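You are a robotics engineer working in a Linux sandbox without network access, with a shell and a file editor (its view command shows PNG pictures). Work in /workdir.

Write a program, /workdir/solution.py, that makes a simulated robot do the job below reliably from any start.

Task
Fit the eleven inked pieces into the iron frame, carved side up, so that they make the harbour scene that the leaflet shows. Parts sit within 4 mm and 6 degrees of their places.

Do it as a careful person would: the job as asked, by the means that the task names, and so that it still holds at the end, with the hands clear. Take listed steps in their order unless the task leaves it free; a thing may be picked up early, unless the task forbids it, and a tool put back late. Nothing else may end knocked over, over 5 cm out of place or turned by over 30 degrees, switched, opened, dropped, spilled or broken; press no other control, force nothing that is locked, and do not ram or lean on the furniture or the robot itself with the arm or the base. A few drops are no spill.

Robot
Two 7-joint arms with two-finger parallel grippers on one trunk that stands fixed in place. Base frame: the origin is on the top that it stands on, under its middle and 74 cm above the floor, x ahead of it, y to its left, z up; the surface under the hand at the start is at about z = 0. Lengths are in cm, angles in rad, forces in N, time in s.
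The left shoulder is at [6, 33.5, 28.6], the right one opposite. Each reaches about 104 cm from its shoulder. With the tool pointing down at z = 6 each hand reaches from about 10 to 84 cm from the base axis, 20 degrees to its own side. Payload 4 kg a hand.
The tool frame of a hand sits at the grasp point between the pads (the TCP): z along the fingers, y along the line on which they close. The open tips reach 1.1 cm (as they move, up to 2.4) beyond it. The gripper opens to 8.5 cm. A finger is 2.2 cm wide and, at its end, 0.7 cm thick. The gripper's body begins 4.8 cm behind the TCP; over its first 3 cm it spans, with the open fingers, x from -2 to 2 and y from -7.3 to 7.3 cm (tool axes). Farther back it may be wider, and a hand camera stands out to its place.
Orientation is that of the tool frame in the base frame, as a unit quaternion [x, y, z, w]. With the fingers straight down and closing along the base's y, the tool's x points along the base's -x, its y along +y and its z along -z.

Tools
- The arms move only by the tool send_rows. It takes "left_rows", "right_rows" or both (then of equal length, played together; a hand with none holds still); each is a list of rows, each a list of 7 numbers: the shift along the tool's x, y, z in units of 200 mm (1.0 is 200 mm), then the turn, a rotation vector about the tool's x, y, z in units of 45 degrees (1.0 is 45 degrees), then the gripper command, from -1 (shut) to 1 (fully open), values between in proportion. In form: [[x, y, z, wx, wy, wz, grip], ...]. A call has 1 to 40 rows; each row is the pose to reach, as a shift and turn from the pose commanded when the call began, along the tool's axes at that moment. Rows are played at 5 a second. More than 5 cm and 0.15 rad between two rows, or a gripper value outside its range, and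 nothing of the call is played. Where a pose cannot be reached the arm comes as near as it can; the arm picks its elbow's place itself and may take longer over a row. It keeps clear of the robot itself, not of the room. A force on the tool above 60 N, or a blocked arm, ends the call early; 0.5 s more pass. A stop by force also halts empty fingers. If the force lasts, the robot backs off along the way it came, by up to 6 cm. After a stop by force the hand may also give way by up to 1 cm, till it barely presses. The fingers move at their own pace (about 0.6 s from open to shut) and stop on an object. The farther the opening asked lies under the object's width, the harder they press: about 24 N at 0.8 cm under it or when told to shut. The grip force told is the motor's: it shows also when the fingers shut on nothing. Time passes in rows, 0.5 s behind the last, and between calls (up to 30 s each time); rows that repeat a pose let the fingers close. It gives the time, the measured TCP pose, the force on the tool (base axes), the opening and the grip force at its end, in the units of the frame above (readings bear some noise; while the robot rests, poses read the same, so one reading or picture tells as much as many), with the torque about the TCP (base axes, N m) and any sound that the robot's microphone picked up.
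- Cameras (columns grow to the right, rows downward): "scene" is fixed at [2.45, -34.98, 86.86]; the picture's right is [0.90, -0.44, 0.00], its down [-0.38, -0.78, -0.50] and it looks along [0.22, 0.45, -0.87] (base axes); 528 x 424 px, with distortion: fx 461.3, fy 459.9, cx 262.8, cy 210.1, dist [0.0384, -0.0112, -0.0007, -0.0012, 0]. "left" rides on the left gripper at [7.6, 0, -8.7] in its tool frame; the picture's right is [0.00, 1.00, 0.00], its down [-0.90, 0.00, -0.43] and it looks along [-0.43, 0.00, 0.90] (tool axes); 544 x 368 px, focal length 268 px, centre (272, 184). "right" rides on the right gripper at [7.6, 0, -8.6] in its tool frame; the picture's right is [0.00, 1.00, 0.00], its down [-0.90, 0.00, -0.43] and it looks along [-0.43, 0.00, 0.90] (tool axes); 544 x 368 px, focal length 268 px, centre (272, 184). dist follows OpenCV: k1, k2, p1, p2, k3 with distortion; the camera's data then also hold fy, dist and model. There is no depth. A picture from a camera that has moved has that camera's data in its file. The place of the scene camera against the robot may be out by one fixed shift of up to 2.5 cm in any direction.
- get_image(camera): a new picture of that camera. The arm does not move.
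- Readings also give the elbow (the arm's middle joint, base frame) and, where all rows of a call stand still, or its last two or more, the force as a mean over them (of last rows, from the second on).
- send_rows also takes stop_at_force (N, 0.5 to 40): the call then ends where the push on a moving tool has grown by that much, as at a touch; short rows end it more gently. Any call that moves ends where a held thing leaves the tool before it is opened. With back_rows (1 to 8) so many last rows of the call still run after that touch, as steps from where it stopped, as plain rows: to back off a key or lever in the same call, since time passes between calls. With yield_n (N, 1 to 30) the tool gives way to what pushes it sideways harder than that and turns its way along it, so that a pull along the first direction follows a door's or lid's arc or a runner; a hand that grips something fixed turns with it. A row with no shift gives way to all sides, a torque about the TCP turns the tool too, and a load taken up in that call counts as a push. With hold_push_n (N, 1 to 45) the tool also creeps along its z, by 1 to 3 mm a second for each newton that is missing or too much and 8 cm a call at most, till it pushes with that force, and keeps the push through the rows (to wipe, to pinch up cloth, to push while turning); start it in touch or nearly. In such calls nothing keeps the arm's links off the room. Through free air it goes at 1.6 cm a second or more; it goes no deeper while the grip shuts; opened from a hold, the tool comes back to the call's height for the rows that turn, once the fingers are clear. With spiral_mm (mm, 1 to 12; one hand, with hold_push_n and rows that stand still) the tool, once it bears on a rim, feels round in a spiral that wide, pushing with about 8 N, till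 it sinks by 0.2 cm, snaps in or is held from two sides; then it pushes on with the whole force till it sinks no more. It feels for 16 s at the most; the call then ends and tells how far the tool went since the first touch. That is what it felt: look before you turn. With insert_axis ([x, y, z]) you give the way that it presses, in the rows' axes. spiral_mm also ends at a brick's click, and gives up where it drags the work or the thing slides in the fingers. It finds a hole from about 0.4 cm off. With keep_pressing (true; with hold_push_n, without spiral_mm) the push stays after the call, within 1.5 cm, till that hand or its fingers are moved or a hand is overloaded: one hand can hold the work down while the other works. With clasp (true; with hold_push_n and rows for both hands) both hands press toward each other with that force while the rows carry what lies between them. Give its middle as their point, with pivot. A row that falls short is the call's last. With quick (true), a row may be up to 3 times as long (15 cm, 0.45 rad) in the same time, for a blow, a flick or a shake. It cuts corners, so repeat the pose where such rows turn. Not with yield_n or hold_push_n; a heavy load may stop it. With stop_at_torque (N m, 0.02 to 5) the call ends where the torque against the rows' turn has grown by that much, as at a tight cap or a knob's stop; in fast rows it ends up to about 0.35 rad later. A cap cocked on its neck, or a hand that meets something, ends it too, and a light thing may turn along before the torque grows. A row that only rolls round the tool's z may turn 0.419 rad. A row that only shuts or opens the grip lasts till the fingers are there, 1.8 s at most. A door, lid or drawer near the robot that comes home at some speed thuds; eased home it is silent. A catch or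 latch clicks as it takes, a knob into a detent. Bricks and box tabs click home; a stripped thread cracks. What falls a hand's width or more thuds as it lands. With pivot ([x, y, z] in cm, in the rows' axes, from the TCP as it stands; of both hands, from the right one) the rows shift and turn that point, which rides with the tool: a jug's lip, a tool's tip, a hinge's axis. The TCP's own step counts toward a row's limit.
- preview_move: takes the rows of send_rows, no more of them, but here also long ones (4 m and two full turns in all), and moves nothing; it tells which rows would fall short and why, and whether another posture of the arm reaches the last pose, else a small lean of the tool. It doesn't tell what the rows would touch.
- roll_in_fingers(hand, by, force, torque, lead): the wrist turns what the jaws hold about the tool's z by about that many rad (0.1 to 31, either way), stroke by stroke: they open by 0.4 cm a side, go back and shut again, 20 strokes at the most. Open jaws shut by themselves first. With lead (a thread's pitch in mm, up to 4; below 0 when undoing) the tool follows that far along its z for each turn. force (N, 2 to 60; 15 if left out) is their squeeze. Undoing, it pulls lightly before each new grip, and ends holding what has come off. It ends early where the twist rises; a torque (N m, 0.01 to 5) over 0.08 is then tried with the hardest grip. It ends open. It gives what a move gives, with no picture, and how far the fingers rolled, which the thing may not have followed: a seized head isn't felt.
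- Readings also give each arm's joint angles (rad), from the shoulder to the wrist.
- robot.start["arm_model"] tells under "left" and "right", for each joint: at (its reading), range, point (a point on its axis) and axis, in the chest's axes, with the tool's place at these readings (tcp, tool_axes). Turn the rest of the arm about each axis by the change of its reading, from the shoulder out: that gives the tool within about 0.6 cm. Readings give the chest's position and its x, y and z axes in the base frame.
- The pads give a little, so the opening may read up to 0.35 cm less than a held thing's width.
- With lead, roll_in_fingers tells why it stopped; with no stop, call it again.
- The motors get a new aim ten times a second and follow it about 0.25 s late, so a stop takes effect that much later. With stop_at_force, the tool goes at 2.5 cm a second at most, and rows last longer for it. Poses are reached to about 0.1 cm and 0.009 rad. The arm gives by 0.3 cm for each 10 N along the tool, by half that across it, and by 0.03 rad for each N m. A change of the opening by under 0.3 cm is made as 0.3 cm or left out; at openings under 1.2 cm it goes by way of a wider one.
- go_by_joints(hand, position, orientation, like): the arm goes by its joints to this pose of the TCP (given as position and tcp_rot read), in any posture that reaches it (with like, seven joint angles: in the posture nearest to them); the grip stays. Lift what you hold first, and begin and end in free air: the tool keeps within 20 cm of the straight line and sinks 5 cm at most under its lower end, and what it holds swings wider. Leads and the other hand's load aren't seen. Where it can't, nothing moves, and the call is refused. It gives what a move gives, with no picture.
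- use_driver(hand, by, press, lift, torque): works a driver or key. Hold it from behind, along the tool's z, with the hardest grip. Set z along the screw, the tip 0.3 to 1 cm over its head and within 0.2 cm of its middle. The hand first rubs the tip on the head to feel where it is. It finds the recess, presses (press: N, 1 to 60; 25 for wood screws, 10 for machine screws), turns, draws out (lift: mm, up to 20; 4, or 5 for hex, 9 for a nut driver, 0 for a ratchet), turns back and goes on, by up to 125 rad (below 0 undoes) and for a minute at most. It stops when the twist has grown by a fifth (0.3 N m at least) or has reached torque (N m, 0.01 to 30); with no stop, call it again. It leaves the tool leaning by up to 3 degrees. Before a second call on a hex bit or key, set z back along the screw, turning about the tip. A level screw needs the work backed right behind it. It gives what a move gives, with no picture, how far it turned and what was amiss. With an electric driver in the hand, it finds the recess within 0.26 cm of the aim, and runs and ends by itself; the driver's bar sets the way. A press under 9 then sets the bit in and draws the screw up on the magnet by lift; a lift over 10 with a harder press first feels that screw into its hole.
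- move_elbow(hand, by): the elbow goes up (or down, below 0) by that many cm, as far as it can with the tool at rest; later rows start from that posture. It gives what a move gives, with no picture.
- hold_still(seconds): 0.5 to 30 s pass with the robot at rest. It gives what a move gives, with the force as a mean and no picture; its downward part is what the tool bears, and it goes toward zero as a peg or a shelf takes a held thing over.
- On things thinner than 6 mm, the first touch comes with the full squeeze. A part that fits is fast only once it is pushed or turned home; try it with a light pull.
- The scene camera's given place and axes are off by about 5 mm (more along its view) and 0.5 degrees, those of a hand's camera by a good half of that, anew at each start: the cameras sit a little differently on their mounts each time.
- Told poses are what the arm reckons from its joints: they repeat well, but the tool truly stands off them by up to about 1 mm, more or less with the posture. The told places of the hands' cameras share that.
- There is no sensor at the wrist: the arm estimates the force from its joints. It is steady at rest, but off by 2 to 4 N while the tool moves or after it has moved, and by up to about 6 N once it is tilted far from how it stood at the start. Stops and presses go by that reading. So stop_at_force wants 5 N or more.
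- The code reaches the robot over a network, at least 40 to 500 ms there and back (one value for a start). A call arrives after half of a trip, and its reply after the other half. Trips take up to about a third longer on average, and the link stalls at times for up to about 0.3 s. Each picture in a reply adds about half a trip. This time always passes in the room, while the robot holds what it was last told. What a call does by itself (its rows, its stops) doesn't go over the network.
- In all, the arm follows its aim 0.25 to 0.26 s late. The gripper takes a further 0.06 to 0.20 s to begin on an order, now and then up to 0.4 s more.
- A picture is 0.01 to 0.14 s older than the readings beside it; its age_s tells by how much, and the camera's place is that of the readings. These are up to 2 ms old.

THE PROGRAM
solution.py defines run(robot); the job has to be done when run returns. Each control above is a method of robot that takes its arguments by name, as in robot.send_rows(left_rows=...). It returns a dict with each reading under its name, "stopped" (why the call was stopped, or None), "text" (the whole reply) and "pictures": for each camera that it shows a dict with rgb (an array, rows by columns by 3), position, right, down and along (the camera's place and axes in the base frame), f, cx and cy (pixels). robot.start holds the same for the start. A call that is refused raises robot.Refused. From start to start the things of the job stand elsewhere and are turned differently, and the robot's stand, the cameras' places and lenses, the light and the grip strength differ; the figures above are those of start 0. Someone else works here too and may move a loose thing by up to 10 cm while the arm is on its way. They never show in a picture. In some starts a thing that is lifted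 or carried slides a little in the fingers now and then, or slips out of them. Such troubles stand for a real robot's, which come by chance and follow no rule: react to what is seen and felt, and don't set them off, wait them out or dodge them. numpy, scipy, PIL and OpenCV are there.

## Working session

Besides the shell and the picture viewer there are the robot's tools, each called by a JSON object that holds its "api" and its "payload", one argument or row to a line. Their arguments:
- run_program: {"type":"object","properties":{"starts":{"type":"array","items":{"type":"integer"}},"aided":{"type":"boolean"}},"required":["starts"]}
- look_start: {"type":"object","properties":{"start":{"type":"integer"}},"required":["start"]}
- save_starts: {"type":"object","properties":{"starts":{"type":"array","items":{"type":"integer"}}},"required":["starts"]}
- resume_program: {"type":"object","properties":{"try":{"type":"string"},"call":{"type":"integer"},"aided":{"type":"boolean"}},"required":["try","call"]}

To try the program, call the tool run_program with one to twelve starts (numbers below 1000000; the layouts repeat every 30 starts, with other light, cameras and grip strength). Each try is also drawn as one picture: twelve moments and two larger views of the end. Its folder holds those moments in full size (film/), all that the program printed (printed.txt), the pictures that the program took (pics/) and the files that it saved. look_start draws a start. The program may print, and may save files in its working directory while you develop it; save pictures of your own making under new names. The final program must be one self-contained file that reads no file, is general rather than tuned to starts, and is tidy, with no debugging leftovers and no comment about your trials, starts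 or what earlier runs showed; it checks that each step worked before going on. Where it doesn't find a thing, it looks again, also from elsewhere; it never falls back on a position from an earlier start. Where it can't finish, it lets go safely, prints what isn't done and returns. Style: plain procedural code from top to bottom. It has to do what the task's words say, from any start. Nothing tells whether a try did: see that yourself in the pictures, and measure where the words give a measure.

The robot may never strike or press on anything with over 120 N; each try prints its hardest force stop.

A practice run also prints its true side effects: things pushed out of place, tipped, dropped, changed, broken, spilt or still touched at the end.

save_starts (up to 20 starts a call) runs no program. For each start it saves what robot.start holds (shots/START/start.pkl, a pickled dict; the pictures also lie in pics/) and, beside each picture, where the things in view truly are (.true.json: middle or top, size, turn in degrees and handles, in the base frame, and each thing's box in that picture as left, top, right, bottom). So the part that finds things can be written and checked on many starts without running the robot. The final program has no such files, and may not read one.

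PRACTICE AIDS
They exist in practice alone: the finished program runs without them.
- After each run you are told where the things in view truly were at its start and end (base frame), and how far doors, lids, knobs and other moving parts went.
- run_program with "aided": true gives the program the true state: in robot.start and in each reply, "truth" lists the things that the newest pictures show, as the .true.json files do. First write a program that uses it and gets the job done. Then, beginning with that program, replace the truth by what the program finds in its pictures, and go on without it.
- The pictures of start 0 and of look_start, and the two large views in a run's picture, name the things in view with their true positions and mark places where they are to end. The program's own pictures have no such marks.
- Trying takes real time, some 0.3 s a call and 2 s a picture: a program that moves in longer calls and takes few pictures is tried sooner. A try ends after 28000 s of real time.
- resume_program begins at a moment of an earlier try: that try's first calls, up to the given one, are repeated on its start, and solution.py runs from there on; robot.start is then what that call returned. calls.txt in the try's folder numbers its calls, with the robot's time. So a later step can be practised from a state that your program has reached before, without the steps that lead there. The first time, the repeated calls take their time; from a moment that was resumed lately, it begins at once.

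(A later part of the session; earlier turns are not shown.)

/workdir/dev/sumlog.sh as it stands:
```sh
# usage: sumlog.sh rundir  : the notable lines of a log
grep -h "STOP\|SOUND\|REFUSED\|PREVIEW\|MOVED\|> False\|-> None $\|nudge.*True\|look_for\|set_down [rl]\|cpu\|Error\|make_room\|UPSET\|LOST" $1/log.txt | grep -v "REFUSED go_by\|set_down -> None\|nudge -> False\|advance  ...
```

```bash
cd /workdir; cp solution.py dev/sol_015.py; rm -rf dev/src_015; cp -r dev/src dev/src_015; for s in 32 34 36 38 49 31; do echo == $s; sh dev/sumlog.sh runs/015_start$s 120 | head -24; done
```

```text
== 32
 272.9 STOP call 82 send_rows stopped in row 7 (left hand): the held thing left the tool; the commanded pose is now the 
 275.0 glide left <21.83 -13.99 4.68 h-157.3 s-13.4> <21.83 -13.99 5.78 h-157.3 s-13.4> <21.02 -13.98 9.18 h-157.3 s-13.
 275.0 pick -> None 
 312.4 STOP call 106 send_rows stopped in row 5 (left hand): the held thing left the tool; the commanded pose is now the
 314.0 glide left <47.57 35.33 4.50 h69.4 s-12.8> <47.57 35.33 5.60 h69.4 s-12.8> <47.56 36.10 9.01 h69.4 s-12.8> -> Fal
 314.0 pick -> None 
 318.8 look_around -> None 
 373.1 STOP call 135 send_rows stopped in row 6 (right hand): the held thing left the tool; the commanded pose is now th
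 375.6 glide right <28.45 23.55 4.91 h151.4 s-0.0> <28.45 23.55 6.01 h151.4 s-0.0> <28.45 23.55 9.51 h151.4 s-0.0> -> Fa
 375.6 pick -> None 
 380.0 look_around -> None 
 538.8 STOP call 213 go_by_joints stopped (left hand): the held thing left the tool; the commanded pose is now the measu
 541.4 travel left <30.45 0.79 8.97 h-90.0 s-0.2> (wave <-0.04 -0.04 1.55 h-0.2 s-0.2>) -> False 
 541.4 place -> False 
 588.3 set_down right fish <-0.14 -0.04 1.24 h-0.1 s-24.0>
 647.6 STOP call 273 go_by_joints stopped (right hand): the held thing left the tool; the commanded pose is now the meas
 652.4 travel right <30.54 -7.75 8.94 h90.1 s-0.1> (pebble <0.21 0.03 1.53 h-180.0 s-0.3>) -> False 
 652.4 place -> False 
 689.5 check_scene -> None 
 697.8 cpu 112.143170716
== 34
 473.2 set_down left fish <-0.03 -0.01 1.17 h179.8 s-12.1>
 504.7 MOVED hill <35.12 4.52 3.40 h-89.9 s0.0> <35.03 4.70 3.69 h-90.2 s5.0> None
 524.9 MOVED hill <35.03 4.70 3.69 h-90.2 s5.0> <35.15 4.42 3.40 h-89.8 s0.0> None
 549.4 check_scene -> None 
 557.0 cpu 85.906564644
== 36
 355.5 set_down right hill <-0.16 -0.00 1.09 h179.9 s-12.1>
 553.9 pick -> None 
 553.9 review pebble LOST None
 553.9 look_for pebble
 560.0 MOVED pebble None <47.19 25.91 3.00 h172.5 s0.0> None
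 560.0 look_around -> None 
 560.0 look_for -> True 
 617.7 check_scene -> None 
 629.5 cpu 89.351457414
== 38
 583.6 nudge -> True 
 589.0 check_scene -> None 
 597.6 cpu 85.007897575
== 49
 524.4 set_down left fish <0.09 -0.01 1.27 h180.0 s-24.3>
 608.8 check_scene -> None 
 617.5 cpu 86.27239973900001
== 31
 134.0 travel left <30.57 13.21 17.20 h140.0 s0.0> -> False 
 210.2 STOP call 55 send_rows stopped in row 14 (left hand): the force on the tool changed by as much as was asked; the 
 214.1 glide left <33.99 19.81 5.99 h90.0 s-1.0> <34.25 20.16 5.99 h90.0 s-1.0> <34.24 20.16 4.99 h90.0 s-1.0> -> False 
 215.7 place -> False 
 215.7 set_down left cloud <-0.27 0.00 1.54 h-179.9 s-0.1>
 289.3 set_down right gull <-0.06 -0.08 1.16 h91.7 s-11.9>
 317.4 STOP call 107 go_by_joints stopped (right hand): the held thing left the tool; the commanded pose is now the meas
 319.6 travel right <33.90 15.87 8.94 h90.1 s-0.3> (gull <-0.03 -0.03 1.54 h-179.9 s-0.3>) -> False 
 319.6 place -> False 
 362.7 set_down right sun <-0.05 0.19 1.10 h94.1 s-12.0>
 467.6 set_down right hill <0.32 -0.02 1.20 h-0.1 s-11.8>
 752.0 check_scene -> None 
 761.2 cpu 94.659002744
```

View /workdir/runs/015_start31/film.png

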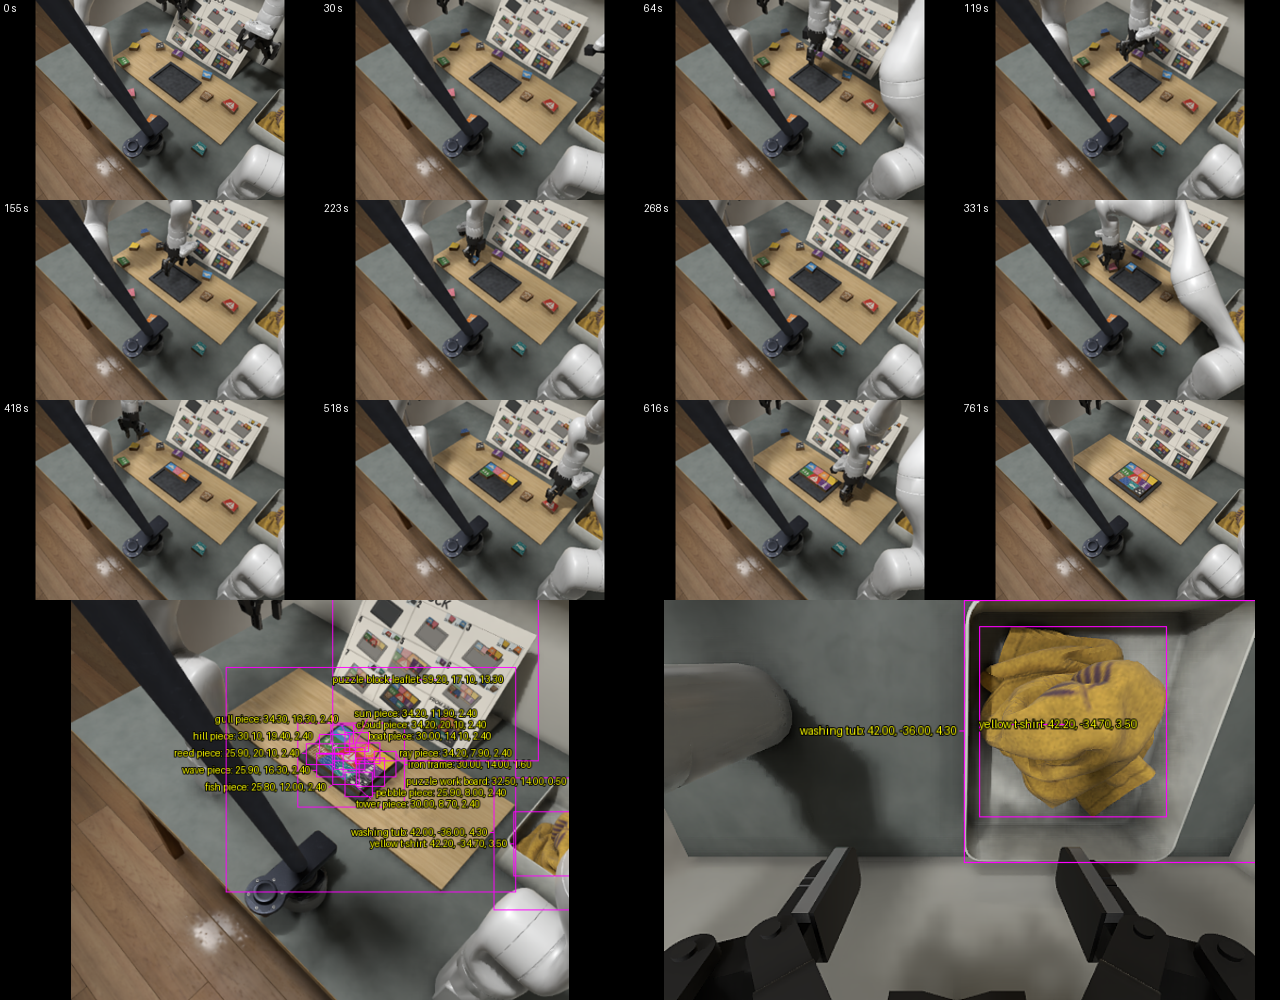

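```bash
cd /workdir; awk '$1+0>=180 && $1+0<=268' runs/015_start31/log.txt | sed 's/  */ /g' | cut -c1-230 | grep -v picture; grep -h "calibrate" runs/015_start31/log.txt | cut -c1-250; sed -n '54,56p' runs/015_start31/calls.txt | cut -c1-400
```

```text
 190.1 review cloud <42.45 5.39 3.00 h109.6 s0.0> true None
 190.1 pick left cloud (False, 0, (0.7, 0, 0, 1.4, 0))
 196.4 see_load view cloud <-0.23 -0.02 1.54 h179.9 s-0.1> -> <-0.35 0.00 1.66 h-179.8 s-1.5> delta <0.12 0.02 -0.12 h-0.2 s1.4> err None truemid None tilt None
 199.7 pick -> <-0.27 0.00 1.54 h-179.9 s-0.1> 
 199.7 place left cloud <-0.27 0.00 1.54 h-179.9 s-0.1>
 208.3 see_load view cloud <-0.27 0.00 1.54 h-179.9 s-0.1> -> <-0.09 -0.07 1.50 h-179.8 s-0.9> delta <-0.18 -0.07 0.04 h-0.1 s0.8> err None truemid None tilt None
 208.3 fit_frame <0.00 -0.05 -0.00 h-0.1 s0.1> 0.78
 210.2 STOP call 55 send_rows stopped in row 14 (left hand): the force on the tool changed by as much as was asked; the commanded pose now lies on the row's line, as far along as the tool go
 214.1 glide left <33.99 19.81 5.99 h90.0 s-1.0> <34.25 20.16 5.99 h90.0 s-1.0> <34.24 20.16 4.99 h90.0 s-1.0> -> False 
 215.7 place -> False 
 215.7 set_down left cloud <-0.27 0.00 1.54 h-179.9 s-0.1>
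 215.7 see_load view cloud <-0.27 0.00 1.54 h-179.9 s-0.1> -> <-0.14 -0.06 1.83 h-180.0 s-1.9> delta <-0.14 -0.06 -0.29 h0.1 s1.8> err None truemid None tilt None
 218.8 see_load view cloud <-0.14 -0.06 1.83 h-180.0 s-1.9> -> <-0.16 -0.02 1.78 h-179.9 s-1.9> delta <0.02 0.04 0.05 h-0.0 s0.0> err None truemid None tilt None
 226.9 set_down -> None 
 226.9 review cloud <32.36 30.10 3.00 h-90.2 s0.0> true None
 226.9 advance -> True 
 226.9 advance cloud True
 226.9 nudge cloud
 226.9 nudge -> False 
 226.9 best_grasp cloud <32.36 30.10 3.00 h-90.2 s0.0> 0 -> (left (False, 0, (0.7, 0, 0, 1.4, 0)))
 230.7 review cloud <32.37 30.09 3.00 h-90.2 s0.0> true None
 230.7 pick left cloud (False, 0, (0.7, 0, 0, 1.4, 0))
 237.2 see_load view cloud <-0.20 0.01 1.49 h-180.0 s-0.1> -> <-0.29 -0.05 1.57 h180.0 s-0.9> delta <0.10 -0.07 -0.08 h0.0 s0.8> err None truemid None tilt None
 240.3 pick -> <-0.23 -0.06 1.49 h179.9 s-0.1> 
 240.3 place left cloud <-0.23 -0.06 1.49 h179.9 s-0.1>
 242.4 see_load view cloud <-0.23 -0.06 1.49 h179.9 s-0.1> -> <-0.23 -0.06 1.47 h-179.9 s-1.1> delta <0.00 -0.00 0.02 h-0.1 s1.0> err None truemid None tilt None
 242.4 fit_frame <0.05 -0.01 0.01 h0.1 s0.0> 0.79
 251.7 place -> True 
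 251.7 review cloud <34.17 20.11 3.40 h-90.2 s0.0> true None OFF <-0.09 0.05 -0.01 h-0.0 s0.1>
 251.7 advance -> True 
 251.7 advance gull True
 251.7 nudge gull
 251.7 nudge -> False 
 251.7 best_grasp gull <10.11 23.79 2.10 h-126.3 s0.0> 0 -> (right (False, 270, (1.2, -12, 0, 1.6, 0)))
 110.0    calibrate right <29.80 13.85 2.20 h-90.0 s0.0> -> True [ 0.05 -0.07 -0.43] [0.13 0.03 0.05] <29.91 14.07 2.20 h-90.0 s0.1>
 155.3    calibrate left <29.80 13.85 2.20 h-90.0 s0.0> -> True [-0.07  0.24  0.17] [ 0.25 -0.04  0.02] <29.96 14.03 2.20 h-90.2 s0.2>
54 210.2 s send_rows
55 214.1 s send_rows
56 215.7 s send_rows
```

```bash
cd /workdir; for s in 32 34 36 38 49 31; do echo == $s; grep -h "calibrate" runs/015_start$s/log.txt | sed 's/  */ /g' | cut -c1-200; grep -A2 "place -> True" runs/015_start$s/log.txt | grep -o "review [a-z]*\|OFF.*" | paste - - | sed 's/review //; s/OFF //' | tr '\n' ';' ; echo; done
```

```text
== 32
 107.3 calibrate right <35.27 -0.95 2.20 h-90.0 s0.0> -> True [-0.42 -0.33 0.14] [0. 0.25 0.18] <34.99 -1.04 2.20 h-89.9 s0.3>
 174.3 calibrate left <35.27 -0.95 2.20 h-90.0 s0.0> -> True [-0.1 -0.15 -0.07] [-0.18 0.48 0.2 ] <34.99 -0.96 2.20 h-89.8 s0.3>
cloud	<0.02 0.03 0.01 h0.2 s0.2>;gull	<0.03 0.03 0.02 h-0.0 s0.1>;sun	<0.00 0.04 0.02 h0.0 s0.1>;ray	<-0.04 -0.02 0.01 h-0.0 s0.1>;hill	<0.03 0.00 0.00 h-0.9 s0.3>;boat	<0.01 -0.02 -0.00 h-0.6 s0.3>;tower	<0.00 -0.02 0.00 h-0.0 s0.3>;reed	<-0.06 0.09 -0.01 h0.3 s0.3>;wave	<0.13 0.02 -0.01 h0.2 s0.1>;fish	<0.07 -0.01 -0.01 h-0.5 s0.3>;pebble	<0.09 -0.03 -0.04 h-0.0 s0.2>;
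== 34
 97.8 calibrate right <34.99 -0.71 2.20 h-90.0 s0.0> -> True [ 0.09 0.14 -0.19] [ 0.02 -0.19 -0.1 ] <35.01 -0.94 2.20 h-89.7 s0.2>
 161.1 calibrate left <34.99 -0.71 2.20 h-90.0 s0.0> -> True [ 0.32 0. -0.45] [-0.27 0.05 0.03] <35.05 -0.86 2.20 h-89.6 s0.3>
cloud	<0.03 0.00 -0.01 h-0.0 s0.3>;gull	<-0.06 0.05 -0.02 h-0.4 s0.1>;sun	<-0.06 0.01 0.01 h-0.2 s0.3>;ray	<0.04 0.00 0.01 h0.2 s0.3>;hill	<-0.01 0.02 -0.01 h0.5 s0.1>;boat	<0.04 -0.04 -0.01 h-0.0 s0.1>;tower	<-0.03 0.02 -0.01 h0.3 s0.1>;reed	<0.10 0.02 -0.01 h-1.7 s0.2>;wave	<0.09 -0.00 -0.05 h-0.4 s0.3>;pebble	<0.06 0.05 -0.01 h-0.1 s0.2>;
== 36
 102.4 calibrate right <34.78 -1.44 2.20 h-90.0 s0.0> -> True [ 0.17 0.22 -0.46] [-0.25 0.19 0.07] <34.97 -1.09 2.20 h-89.9 s0.3>
 168.6 calibrate left <34.78 -1.44 2.20 h-90.0 s0.0> -> True [-0.16 0.35 0.06] [-0.27 -0.14 0.01] <34.97 -0.98 2.20 h-89.8 s0.1>
cloud	<0.02 -0.01 -0.00 h-0.0 s0.1>;gull	<-0.06 0.06 -0.01 h-0.5 s0.3>;sun	<0.11 0.04 -0.02 h-0.2 s0.2>;ray	<0.01 0.04 -0.01 h-0.0 s0.1>;hill	<-0.07 0.07 -0.01 h-0.1 s0.2>;boat	<0.06 0.05 -0.02 h-0.8 s0.2>;tower	<0.01 0.05 -0.03 h-0.1 s0.2>;reed	<-0.08 0.08 -0.03 h-0.5 s0.2>;wave	<0.02 -0.01 -0.03 h0.5 s0.2>;fish	<0.03 0.08 -0.04 h-0.3 s0.2>;pebble	<-0.07 0.03 -0.04 h-0.1 s0.2>;
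== 38
 107.3 calibrate right <34.68 8.89 2.20 h-90.0 s0.0> -> True [-0.02 -0.08 -0.58] [-0.34 -0.1 0.08] <34.89 9.13 2.20 h-90.2 s0.3>
 150.9 calibrate left <34.68 8.89 2.20 h-90.0 s0.0> -> True [-0.03 0.14 -0.71] [ 0.05 -0.27 -0.11] <34.95 9.02 2.20 h-89.9 s0.3>
cloud	<-0.06 -0.03 -0.03 h0.4 s0.3>;gull	<-0.00 -0.03 -0.04 h-0.1 s0.3>;sun	<0.03 -0.09 -0.04 h0.1 s0.3>;ray	<0.05 0.05 0.02 h0.1 s0.3>;hill	<-0.07 0.01 -0.05 h-0.2 s0.3>;boat	<-0.01 0.02 -0.05 h-0.6 s0.3>;tower	<-0.02 0.04 -0.01 h0.2 s0.3>;reed	<-0.01 0.08 -0.03 h0.1 s0.3>;wave	<-0.07 -0.02 -0.03 h-0.4 s0.3>;fish	<-0.08 -0.00 -0.02 h-0.1 s0.3>;pebble	<-0.28 -0.01 0.40 h1.1 s12.5>;
== 49
 104.5 calibrate right <30.20 9.19 2.20 h-90.0 s0.0> -> True [0.2 0.21 0.05] [-0.16 0.01 -0.06] <29.99 9.06 2.20 h-89.9 s0.3>
 171.4 calibrate left <30.20 9.19 2.20 h-90.0 s0.0> -> True [ 0.12 -0.02 0.09] [0.06 0.15 0.01] <29.90 9.08 2.20 h-90.2 s0.2>
cloud	<-0.06 -0.01 -0.01 h0.0 s0.1>;gull	<-0.09 0.01 -0.02 h-0.0 s0.2>;sun	<-0.06 -0.01 -0.01 h-0.0 s0.3>;ray	<-0.01 0.02 -0.01 h-0.1 s0.1>;hill	<0.08 -0.04 -0.04 h-0.3 s0.2>;boat	<-0.04 0.07 -0.01 h0.3 s0.2>;tower	<-0.10 -0.04 0.01 h-0.2 s0.2>;reed	<-0.09 -0.02 -0.01 h-0.2 s0.2>;wave	<0.02 -0.01 -0.04 h0.2 s0.1>;fish	<-0.08 0.01 -0.03 h0.1 s0.1>;pebble	<-0.12 0.05 -0.03 h-1.9 s0.1>;
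== 31
 110.0 calibrate right <29.80 13.85 2.20 h-90.0 s0.0> -> True [ 0.05 -0.07 -0.43] [0.13 0.03 0.05] <29.91 14.07 2.20 h-90.0 s0.1>
 155.3 calibrate left <29.80 13.85 2.20 h-90.0 s0.0> -> True [-0.07 0.24 0.17] [ 0.25 -0.04 0.02] <29.96 14.03 2.20 h-90.2 s0.2>
cloud	<-0.09 0.05 -0.01 h-0.0 s0.1>;gull	<-0.04 0.08 -0.03 h-0.1 s0.1>;sun	<-0.09 0.07 -0.02 h-0.0 s0.1>;ray	<0.03 -0.02 -0.01 h-0.0 s0.1>;hill	<0.02 0.05 0.01 h0.1 s0.1>;boat	<-0.02 -0.08 0.01 h-0.2 s0.1>;tower	<-0.03 0.01 -0.00 h-0.0 s0.1>;reed	<0.10 -0.01 0.01 h-2.7 s0.0>;wave	<-0.04 0.06 -0.00 h-0.4 s0.2>;fish	<-0.08 -0.03 -0.01 h-0.7 s0.1>;pebble	<-0.07 0.01 0.00 h-0.4 s0.2>;
```

```bash
cd /workdir/dev; cat src/01_picture.py | cut -c1-170; cat src/37_upset.py; awk 'length>120{print FILENAME":"FNR": "length}' src/*.py | tr '\n' ' '
```

```text
# The carved picture, drawn in this order: waves (a crest), ovals (middle, half axes), the sun's short rays
# (middle, from, to), lines and patches (corners). "ink" marks are left standing.
WAVE_HEIGHT, WAVE_LENGTH = 0.173, 2.132
PICTURE = [
    ("wave", [(-0.59, -1.72), (-2.03, -2.59), (-1.37, -3.3), (-2.81, -4.11), (-2.14, -4.92), (-1.45, -5.72)]),
    ("ink oval", [(1.84, -4.27, 1.89, 1.09), (7.43, -3.4, 0.63, 0.48), (6.2, -4, 0.66, 0.48), (5.5, -5.41, 0.77, 0.56),
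        (7.22, -5.1, 0.84, 0.67)]),
    ("oval", [(7.51, -3.39, 0.41, 0.28), (6.2, -4, 0.52, 0.35), (5.49, -5.42, 0.61, 0.42), (7.21, -5.1, 0.71, 0.49),
        (1.71, -4.3, 1.31, 0.7), (-7.01, 4.09, 0.91, 0.51), (-6.09, 4.64, 0.8, 0.66), (-5.29, 3.99, 0.93, 0.46),
        (1.99, 4.2, 1.22, 1.21), (-7.42, -3.09, 0.17, 0.48), (-6.8, -2.99, 0.19, 0.43), (-6.2, -2.89, 0.18, 0.44),
        (-5.59, -3.3, 0.18, 0.48), (-4.98, -3.2, 0.18, 0.47)]),
    ("ink oval", [(2, 4.2, 0.95, 0.94), (0.91, -4.1, 0.14, 0.15)]),
    ("oval", [(1.99, 4.2, 0.71, 0.72)]),
    ("rays", [(2, 4.2, 1.52, 1.98)]),
    ("line", [(-3.71, 5, -3.32, 5.26, -3.02, 4.94, -2.71, 5.25, -2.33, 5.03),
        (-2.18, 4, -1.8, 4.25, -1.49, 3.9, -1.19, 4.24, -0.82, 4.03),
        (-3.5, 3.19, -3.11, 3.44, -2.8, 3.1, -2.5, 3.43, -2.1, 3.2), (3.49, 4.2, 8, 4.2), (3.43, 4.66, 7.68, 5.61),
        (3.44, 3.74, 7.67, 2.8), (3.22, 5.09, 5.8, 6.37), (3.22, 3.3, 6.79, 1.61),
        (-8.4, 0.2, -7.65, 0.36, -6.63, 0.38, -5.59, 0.23, -4.82, -0.02, -4.11, -0.28, -2.65, -1.1),
        (-7.38, -0.67, -7.38, -1.22), (-5.98, -0.83, -5.97, -1.41), (-4.56, -0.92, -4.55, -1.52),
        (3.41, 1.74, 4.96, 1.34, 3.41, 0.95), (8.18, 1.73, 6.61, 1.33, 8.18, 0.92), (-7.74, -6.13, -7.47, -3.19),
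        (-7.13, -6.12, -6.86, -3.11), (-6.52, -6.1, -6.24, -3.03), (-5.92, -6.13, -5.65, -3.36),
        (-5.31, -6.13, -5.05, -3.28)]),
    ("patch", [(-7.4, 1.11, -7.91, -0.76, -6.87, -0.73), (-5.99, 0.9, -6.5, -0.95, -5.46, -0.92),
        (-4.56, 0.81, -5.07, -1.04, -4.04, -1.01), (-0.2, 1.53, -0.18, -0.74, -1.72, -0.73),
        (0.1, 1.89, 1.94, -0.71, 0.09, -0.73), (-2.03, -0.92, 2.04, -0.91, 1.43, -1.62, -1.42, -1.65),
        (5.78, 1.97, 5.14, 1.22, 6.39, 1.21), (5.32, 1.03, 6.22, 1.02, 6.32, 0.31, 5.19, 0.18),
        (5.17, -0.08, 6.37, 0.05, 6.46, -0.62, 5.07, -0.72), (5.04, -0.99, 6.49, -0.83, 6.59, -1.5, 4.94, -1.51),
        (2.73, -4.31, 3.74, -3.59, 3.74, -5.04)]),
    ("ink line", [(1.43, -3.84, 1.62, -4.3, 1.42, -4.78), (1.83, -3.82, 2.02, -4.31, 1.83, -4.77),
        (2.23, -3.82, 2.42, -4.3, 2.23, -4.77)])]

state = {}


# ---------------------------------------------------------------- finding a piece that has tumbled over

@lru_cache
def surface(name):
    """Points all over a piece, each with its outward normal times the area it stands for."""
    u, v = (plane_grid((0.5, 0.5), (7, 7), 1).reshape(-1, 2).T / 7)[..., None]
    quads = prism(name)[[(0, 1, 2, 3), (7, 6, 5, 4)] + [(k, k + 4, (k + 1) % 4 + 4, (k + 1) % 4) for k in range(4)], :]
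    points = [(a * (1 - u) + b * u) * (1 - v) + (d * (1 - u) + c * u) * v for a, b, c, d in quads]
    return np.vstack(points), np.repeat([np.cross(c - a, d - b) / 2 / len(u) for a, b, c, d in quads], len(u), 0)


@lru_cache
def attitudes(name):
    """The ways to rest on a level surface, as (quarter turns from face up, pose against the spot under the middle)."""
    points, normals = (part.reshape(6, -1, 3).mean(1) for part in surface(name))
    found = []
    for turns, point, normal in zip((2, 0, 1, 1, 1, 1), points, normals):
        turn = Rotation.align_vectors([(0, 0, -1)], [normal])[0]
        found.append((turns, pose(-np.r_[turn.apply(points.mean(0))[:2], turn.apply(point)[2]], turn.as_rotvec())))
    return sorted(found, key=lambda item: item[0])


def evidence(view, name):
    """How much each pixel looks like bare wood of a piece, which is redder than the board, and like this one's ink."""
    rgb = cv2.GaussianBlur(view["rgb"], (0, 0), 1.0)
    free = uncovered(view, [(other, T) for other, T in state["pieces"].items() if other != name])
    redness = np.log((rgb[..., 0] + 4) / (rgb[..., 1] + 4))
    board = carry(state["room"]["board"], at_height(plane_grid(-BOARD_HALF, BOARD_HALF, 0.7).reshape(-1, 2)))
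    pixels = project(view, board)
    on_board = sample(redness, pixels)[sample(free, pixels, cv2.INTER_NEAREST) > 0]
    usual = np.percentile(on_board, 70) if len(on_board) > 100 else 0.18
    wood = np.clip((redness - usual - 0.048) / 0.025, -1, 1)
    ink = np.clip(1.5 - np.sum((chroma(rgb) - chroma(INK[name])) ** 2, 2) / 0.08, -0.1 - 0.9 * (wood > 0), 1)
    return cv2.GaussianBlur(np.dstack([wood, ink]) * free[..., None], (0, 0), 1.5).astype(np.float32)


def support(sights, name, poses):
    """For each pose, the evidence summed over the piece's area in the sights (view, evidence), and that area."""
    points, normals = (np.einsum("nij,mj->nmi", poses[:, :3, :3], part) for part in surface(name))
    points += poses[:, None, :3, 3]
    carved = surface(name)[0][:, 2] > -0.3
    total = area = 0
    for view, image in sights:
        rays = view["pose"][:3, 3] - points
        shown = np.maximum(0, np.sum(normals * rays, 2)) / np.linalg.norm(rays, axis=2)
        wood, ink = np.moveaxis(sample(image, project(view, points)), 2, 0)
        seen = shown * np.where(carved, ink, wood)
        total, area = total + seen.sum(1), area + np.abs(seen).sum(1)
    return total, area


def wood_spots(views, name):
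    """Where the views show bare wood that belongs to no known piece, the likeliest spot first."""
    grid = plane_grid(TABLE_LOW, TABLE_HIGH, 0.4)
    images = [evidence(view, name)[..., 0].copy() for view in views]
    layers = []
    for height in (2.5, 4, 5.5):
        flats, valid = np.swapaxes([from_above(view, grid, height, image) for view, image in zip(views, images)], 0, 1)
        layers.append(blurred(np.sum(np.maximum(flats, 0) * valid, 0) / (np.sum(abs(flats) * valid, 0) + 1), 2))
    spots = (np.r_[grid[spot], RIM_TOP] for spot, _ in peaks(np.max(layers, 0), 60, 10, 0.2))
    return [spot for spot in spots if beyond(state["room"]["board"], BOARD_HALF, spot) < 15
            and clearance(spot[None] + [0, 0, 3], ("frame", *ORDER)) > 1]


def climb(sights, name, T, level):
    """The best supported pose near T, with its support and area. If level, it only slides and turns on its ground."""
    sizes = np.array([1, 1, 0, 0, 0, 0.5] if level else [1, 1, 1, 0.5, 0.5, 0.5]) / 2
    for _ in range(20):
        middle = pose(carry(T, surface(name)[0].mean(0)))
        steps = np.vstack([np.diag(sizes), -np.diag(sizes), np.zeros(6)])
        scores = support(sights, name, np.array([moved(middle, step) for step in steps]) @ inv(middle) @ T)[0]
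        bend = np.maximum(2 * scores[12] - scores[:6] - scores[6:12], 1e-6)
        T = moved(middle, 0.6 * np.clip((scores[:6] - scores[6:12]) / (2 * bend), -1, 1) * sizes) @ inv(middle) @ T
        sizes *= 0.88
    return T, *np.ravel(support(sights, name, T[None]))


def track_solid(view, name, guess):
    """Pose of a tumbled piece that shows near the guess, or None. A guess that fits nearly as well is kept."""
    sights = [(view, evidence(view, name))]
    T, score, area = climb(sights, name, guess, True)
    if score <= 0.2 * area:
        return None
    return guess if support(sights, name, guess[None])[0][0] > score - 0.12 * area else T


def search_solid(views, name, spot, favoured):
    """Pose of a piece near the spot in any attitude, by its colours in several views, or None.

    A favoured pose, if there is one, is kept unless another fits much better.
    """
    sights = [(view, evidence(view, name)) for view in views]
    shifts = plane_grid((-1.6, -1.6), (1.7, 1.7), 0.8).reshape(-1, 2)
    starts = []
    for (_, attitude), ground, sector in product(attitudes(name), grounds(spot), range(4)):
        turns = [pose(turn=(0, 0, angle)) @ attitude for angle in np.radians(90 * sector + np.arange(0, 90, 15))]
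        poses = np.array([pose((*(spot[:2] + shift), ground)) @ T for T in turns for shift in shifts])
        scores = support(sights, name, poses)[0]
        starts.append((scores.max(), poses[scores.argmax()]))
    best, best_score = favoured, 3 * len(views)
    if favoured is not None:
        best_score = max(best_score, 1.25 * support(sights, name, favoured[None])[0][0])
    for (_, start), level in product(sorted(starts, key=lambda start: -start[0])[:12], (True, False)):
        T, score, area = climb(sights, name, start, level)
        score *= 1 if level else 0.93
        if score > max(best_score, 0.45 * area):
            best, best_score = T, score
    return best
src/30_frame.py:18: 135 src/35_pieces.py:38: 126 src/35_pieces.py:47: 125 src/35_pieces.py:74: 122 src/35_pieces.py:75: 121 src/35_pieces.py:131: 128 src/40_room.py:21: 129 src/40_room.py:29: 131 src/40_room.py:33: 135 src/50_arms.py:45: 128 src/50_arms.py:68: 126 src/50_arms.py:103: 129 src/70_plan.py:21: 121 src/70_plan.py:108: 121 src/80_act.py:131: 121 src/80_act.py:247: 124 src/80_act.py:257: 122 src/80_act.py:303: 122 
```

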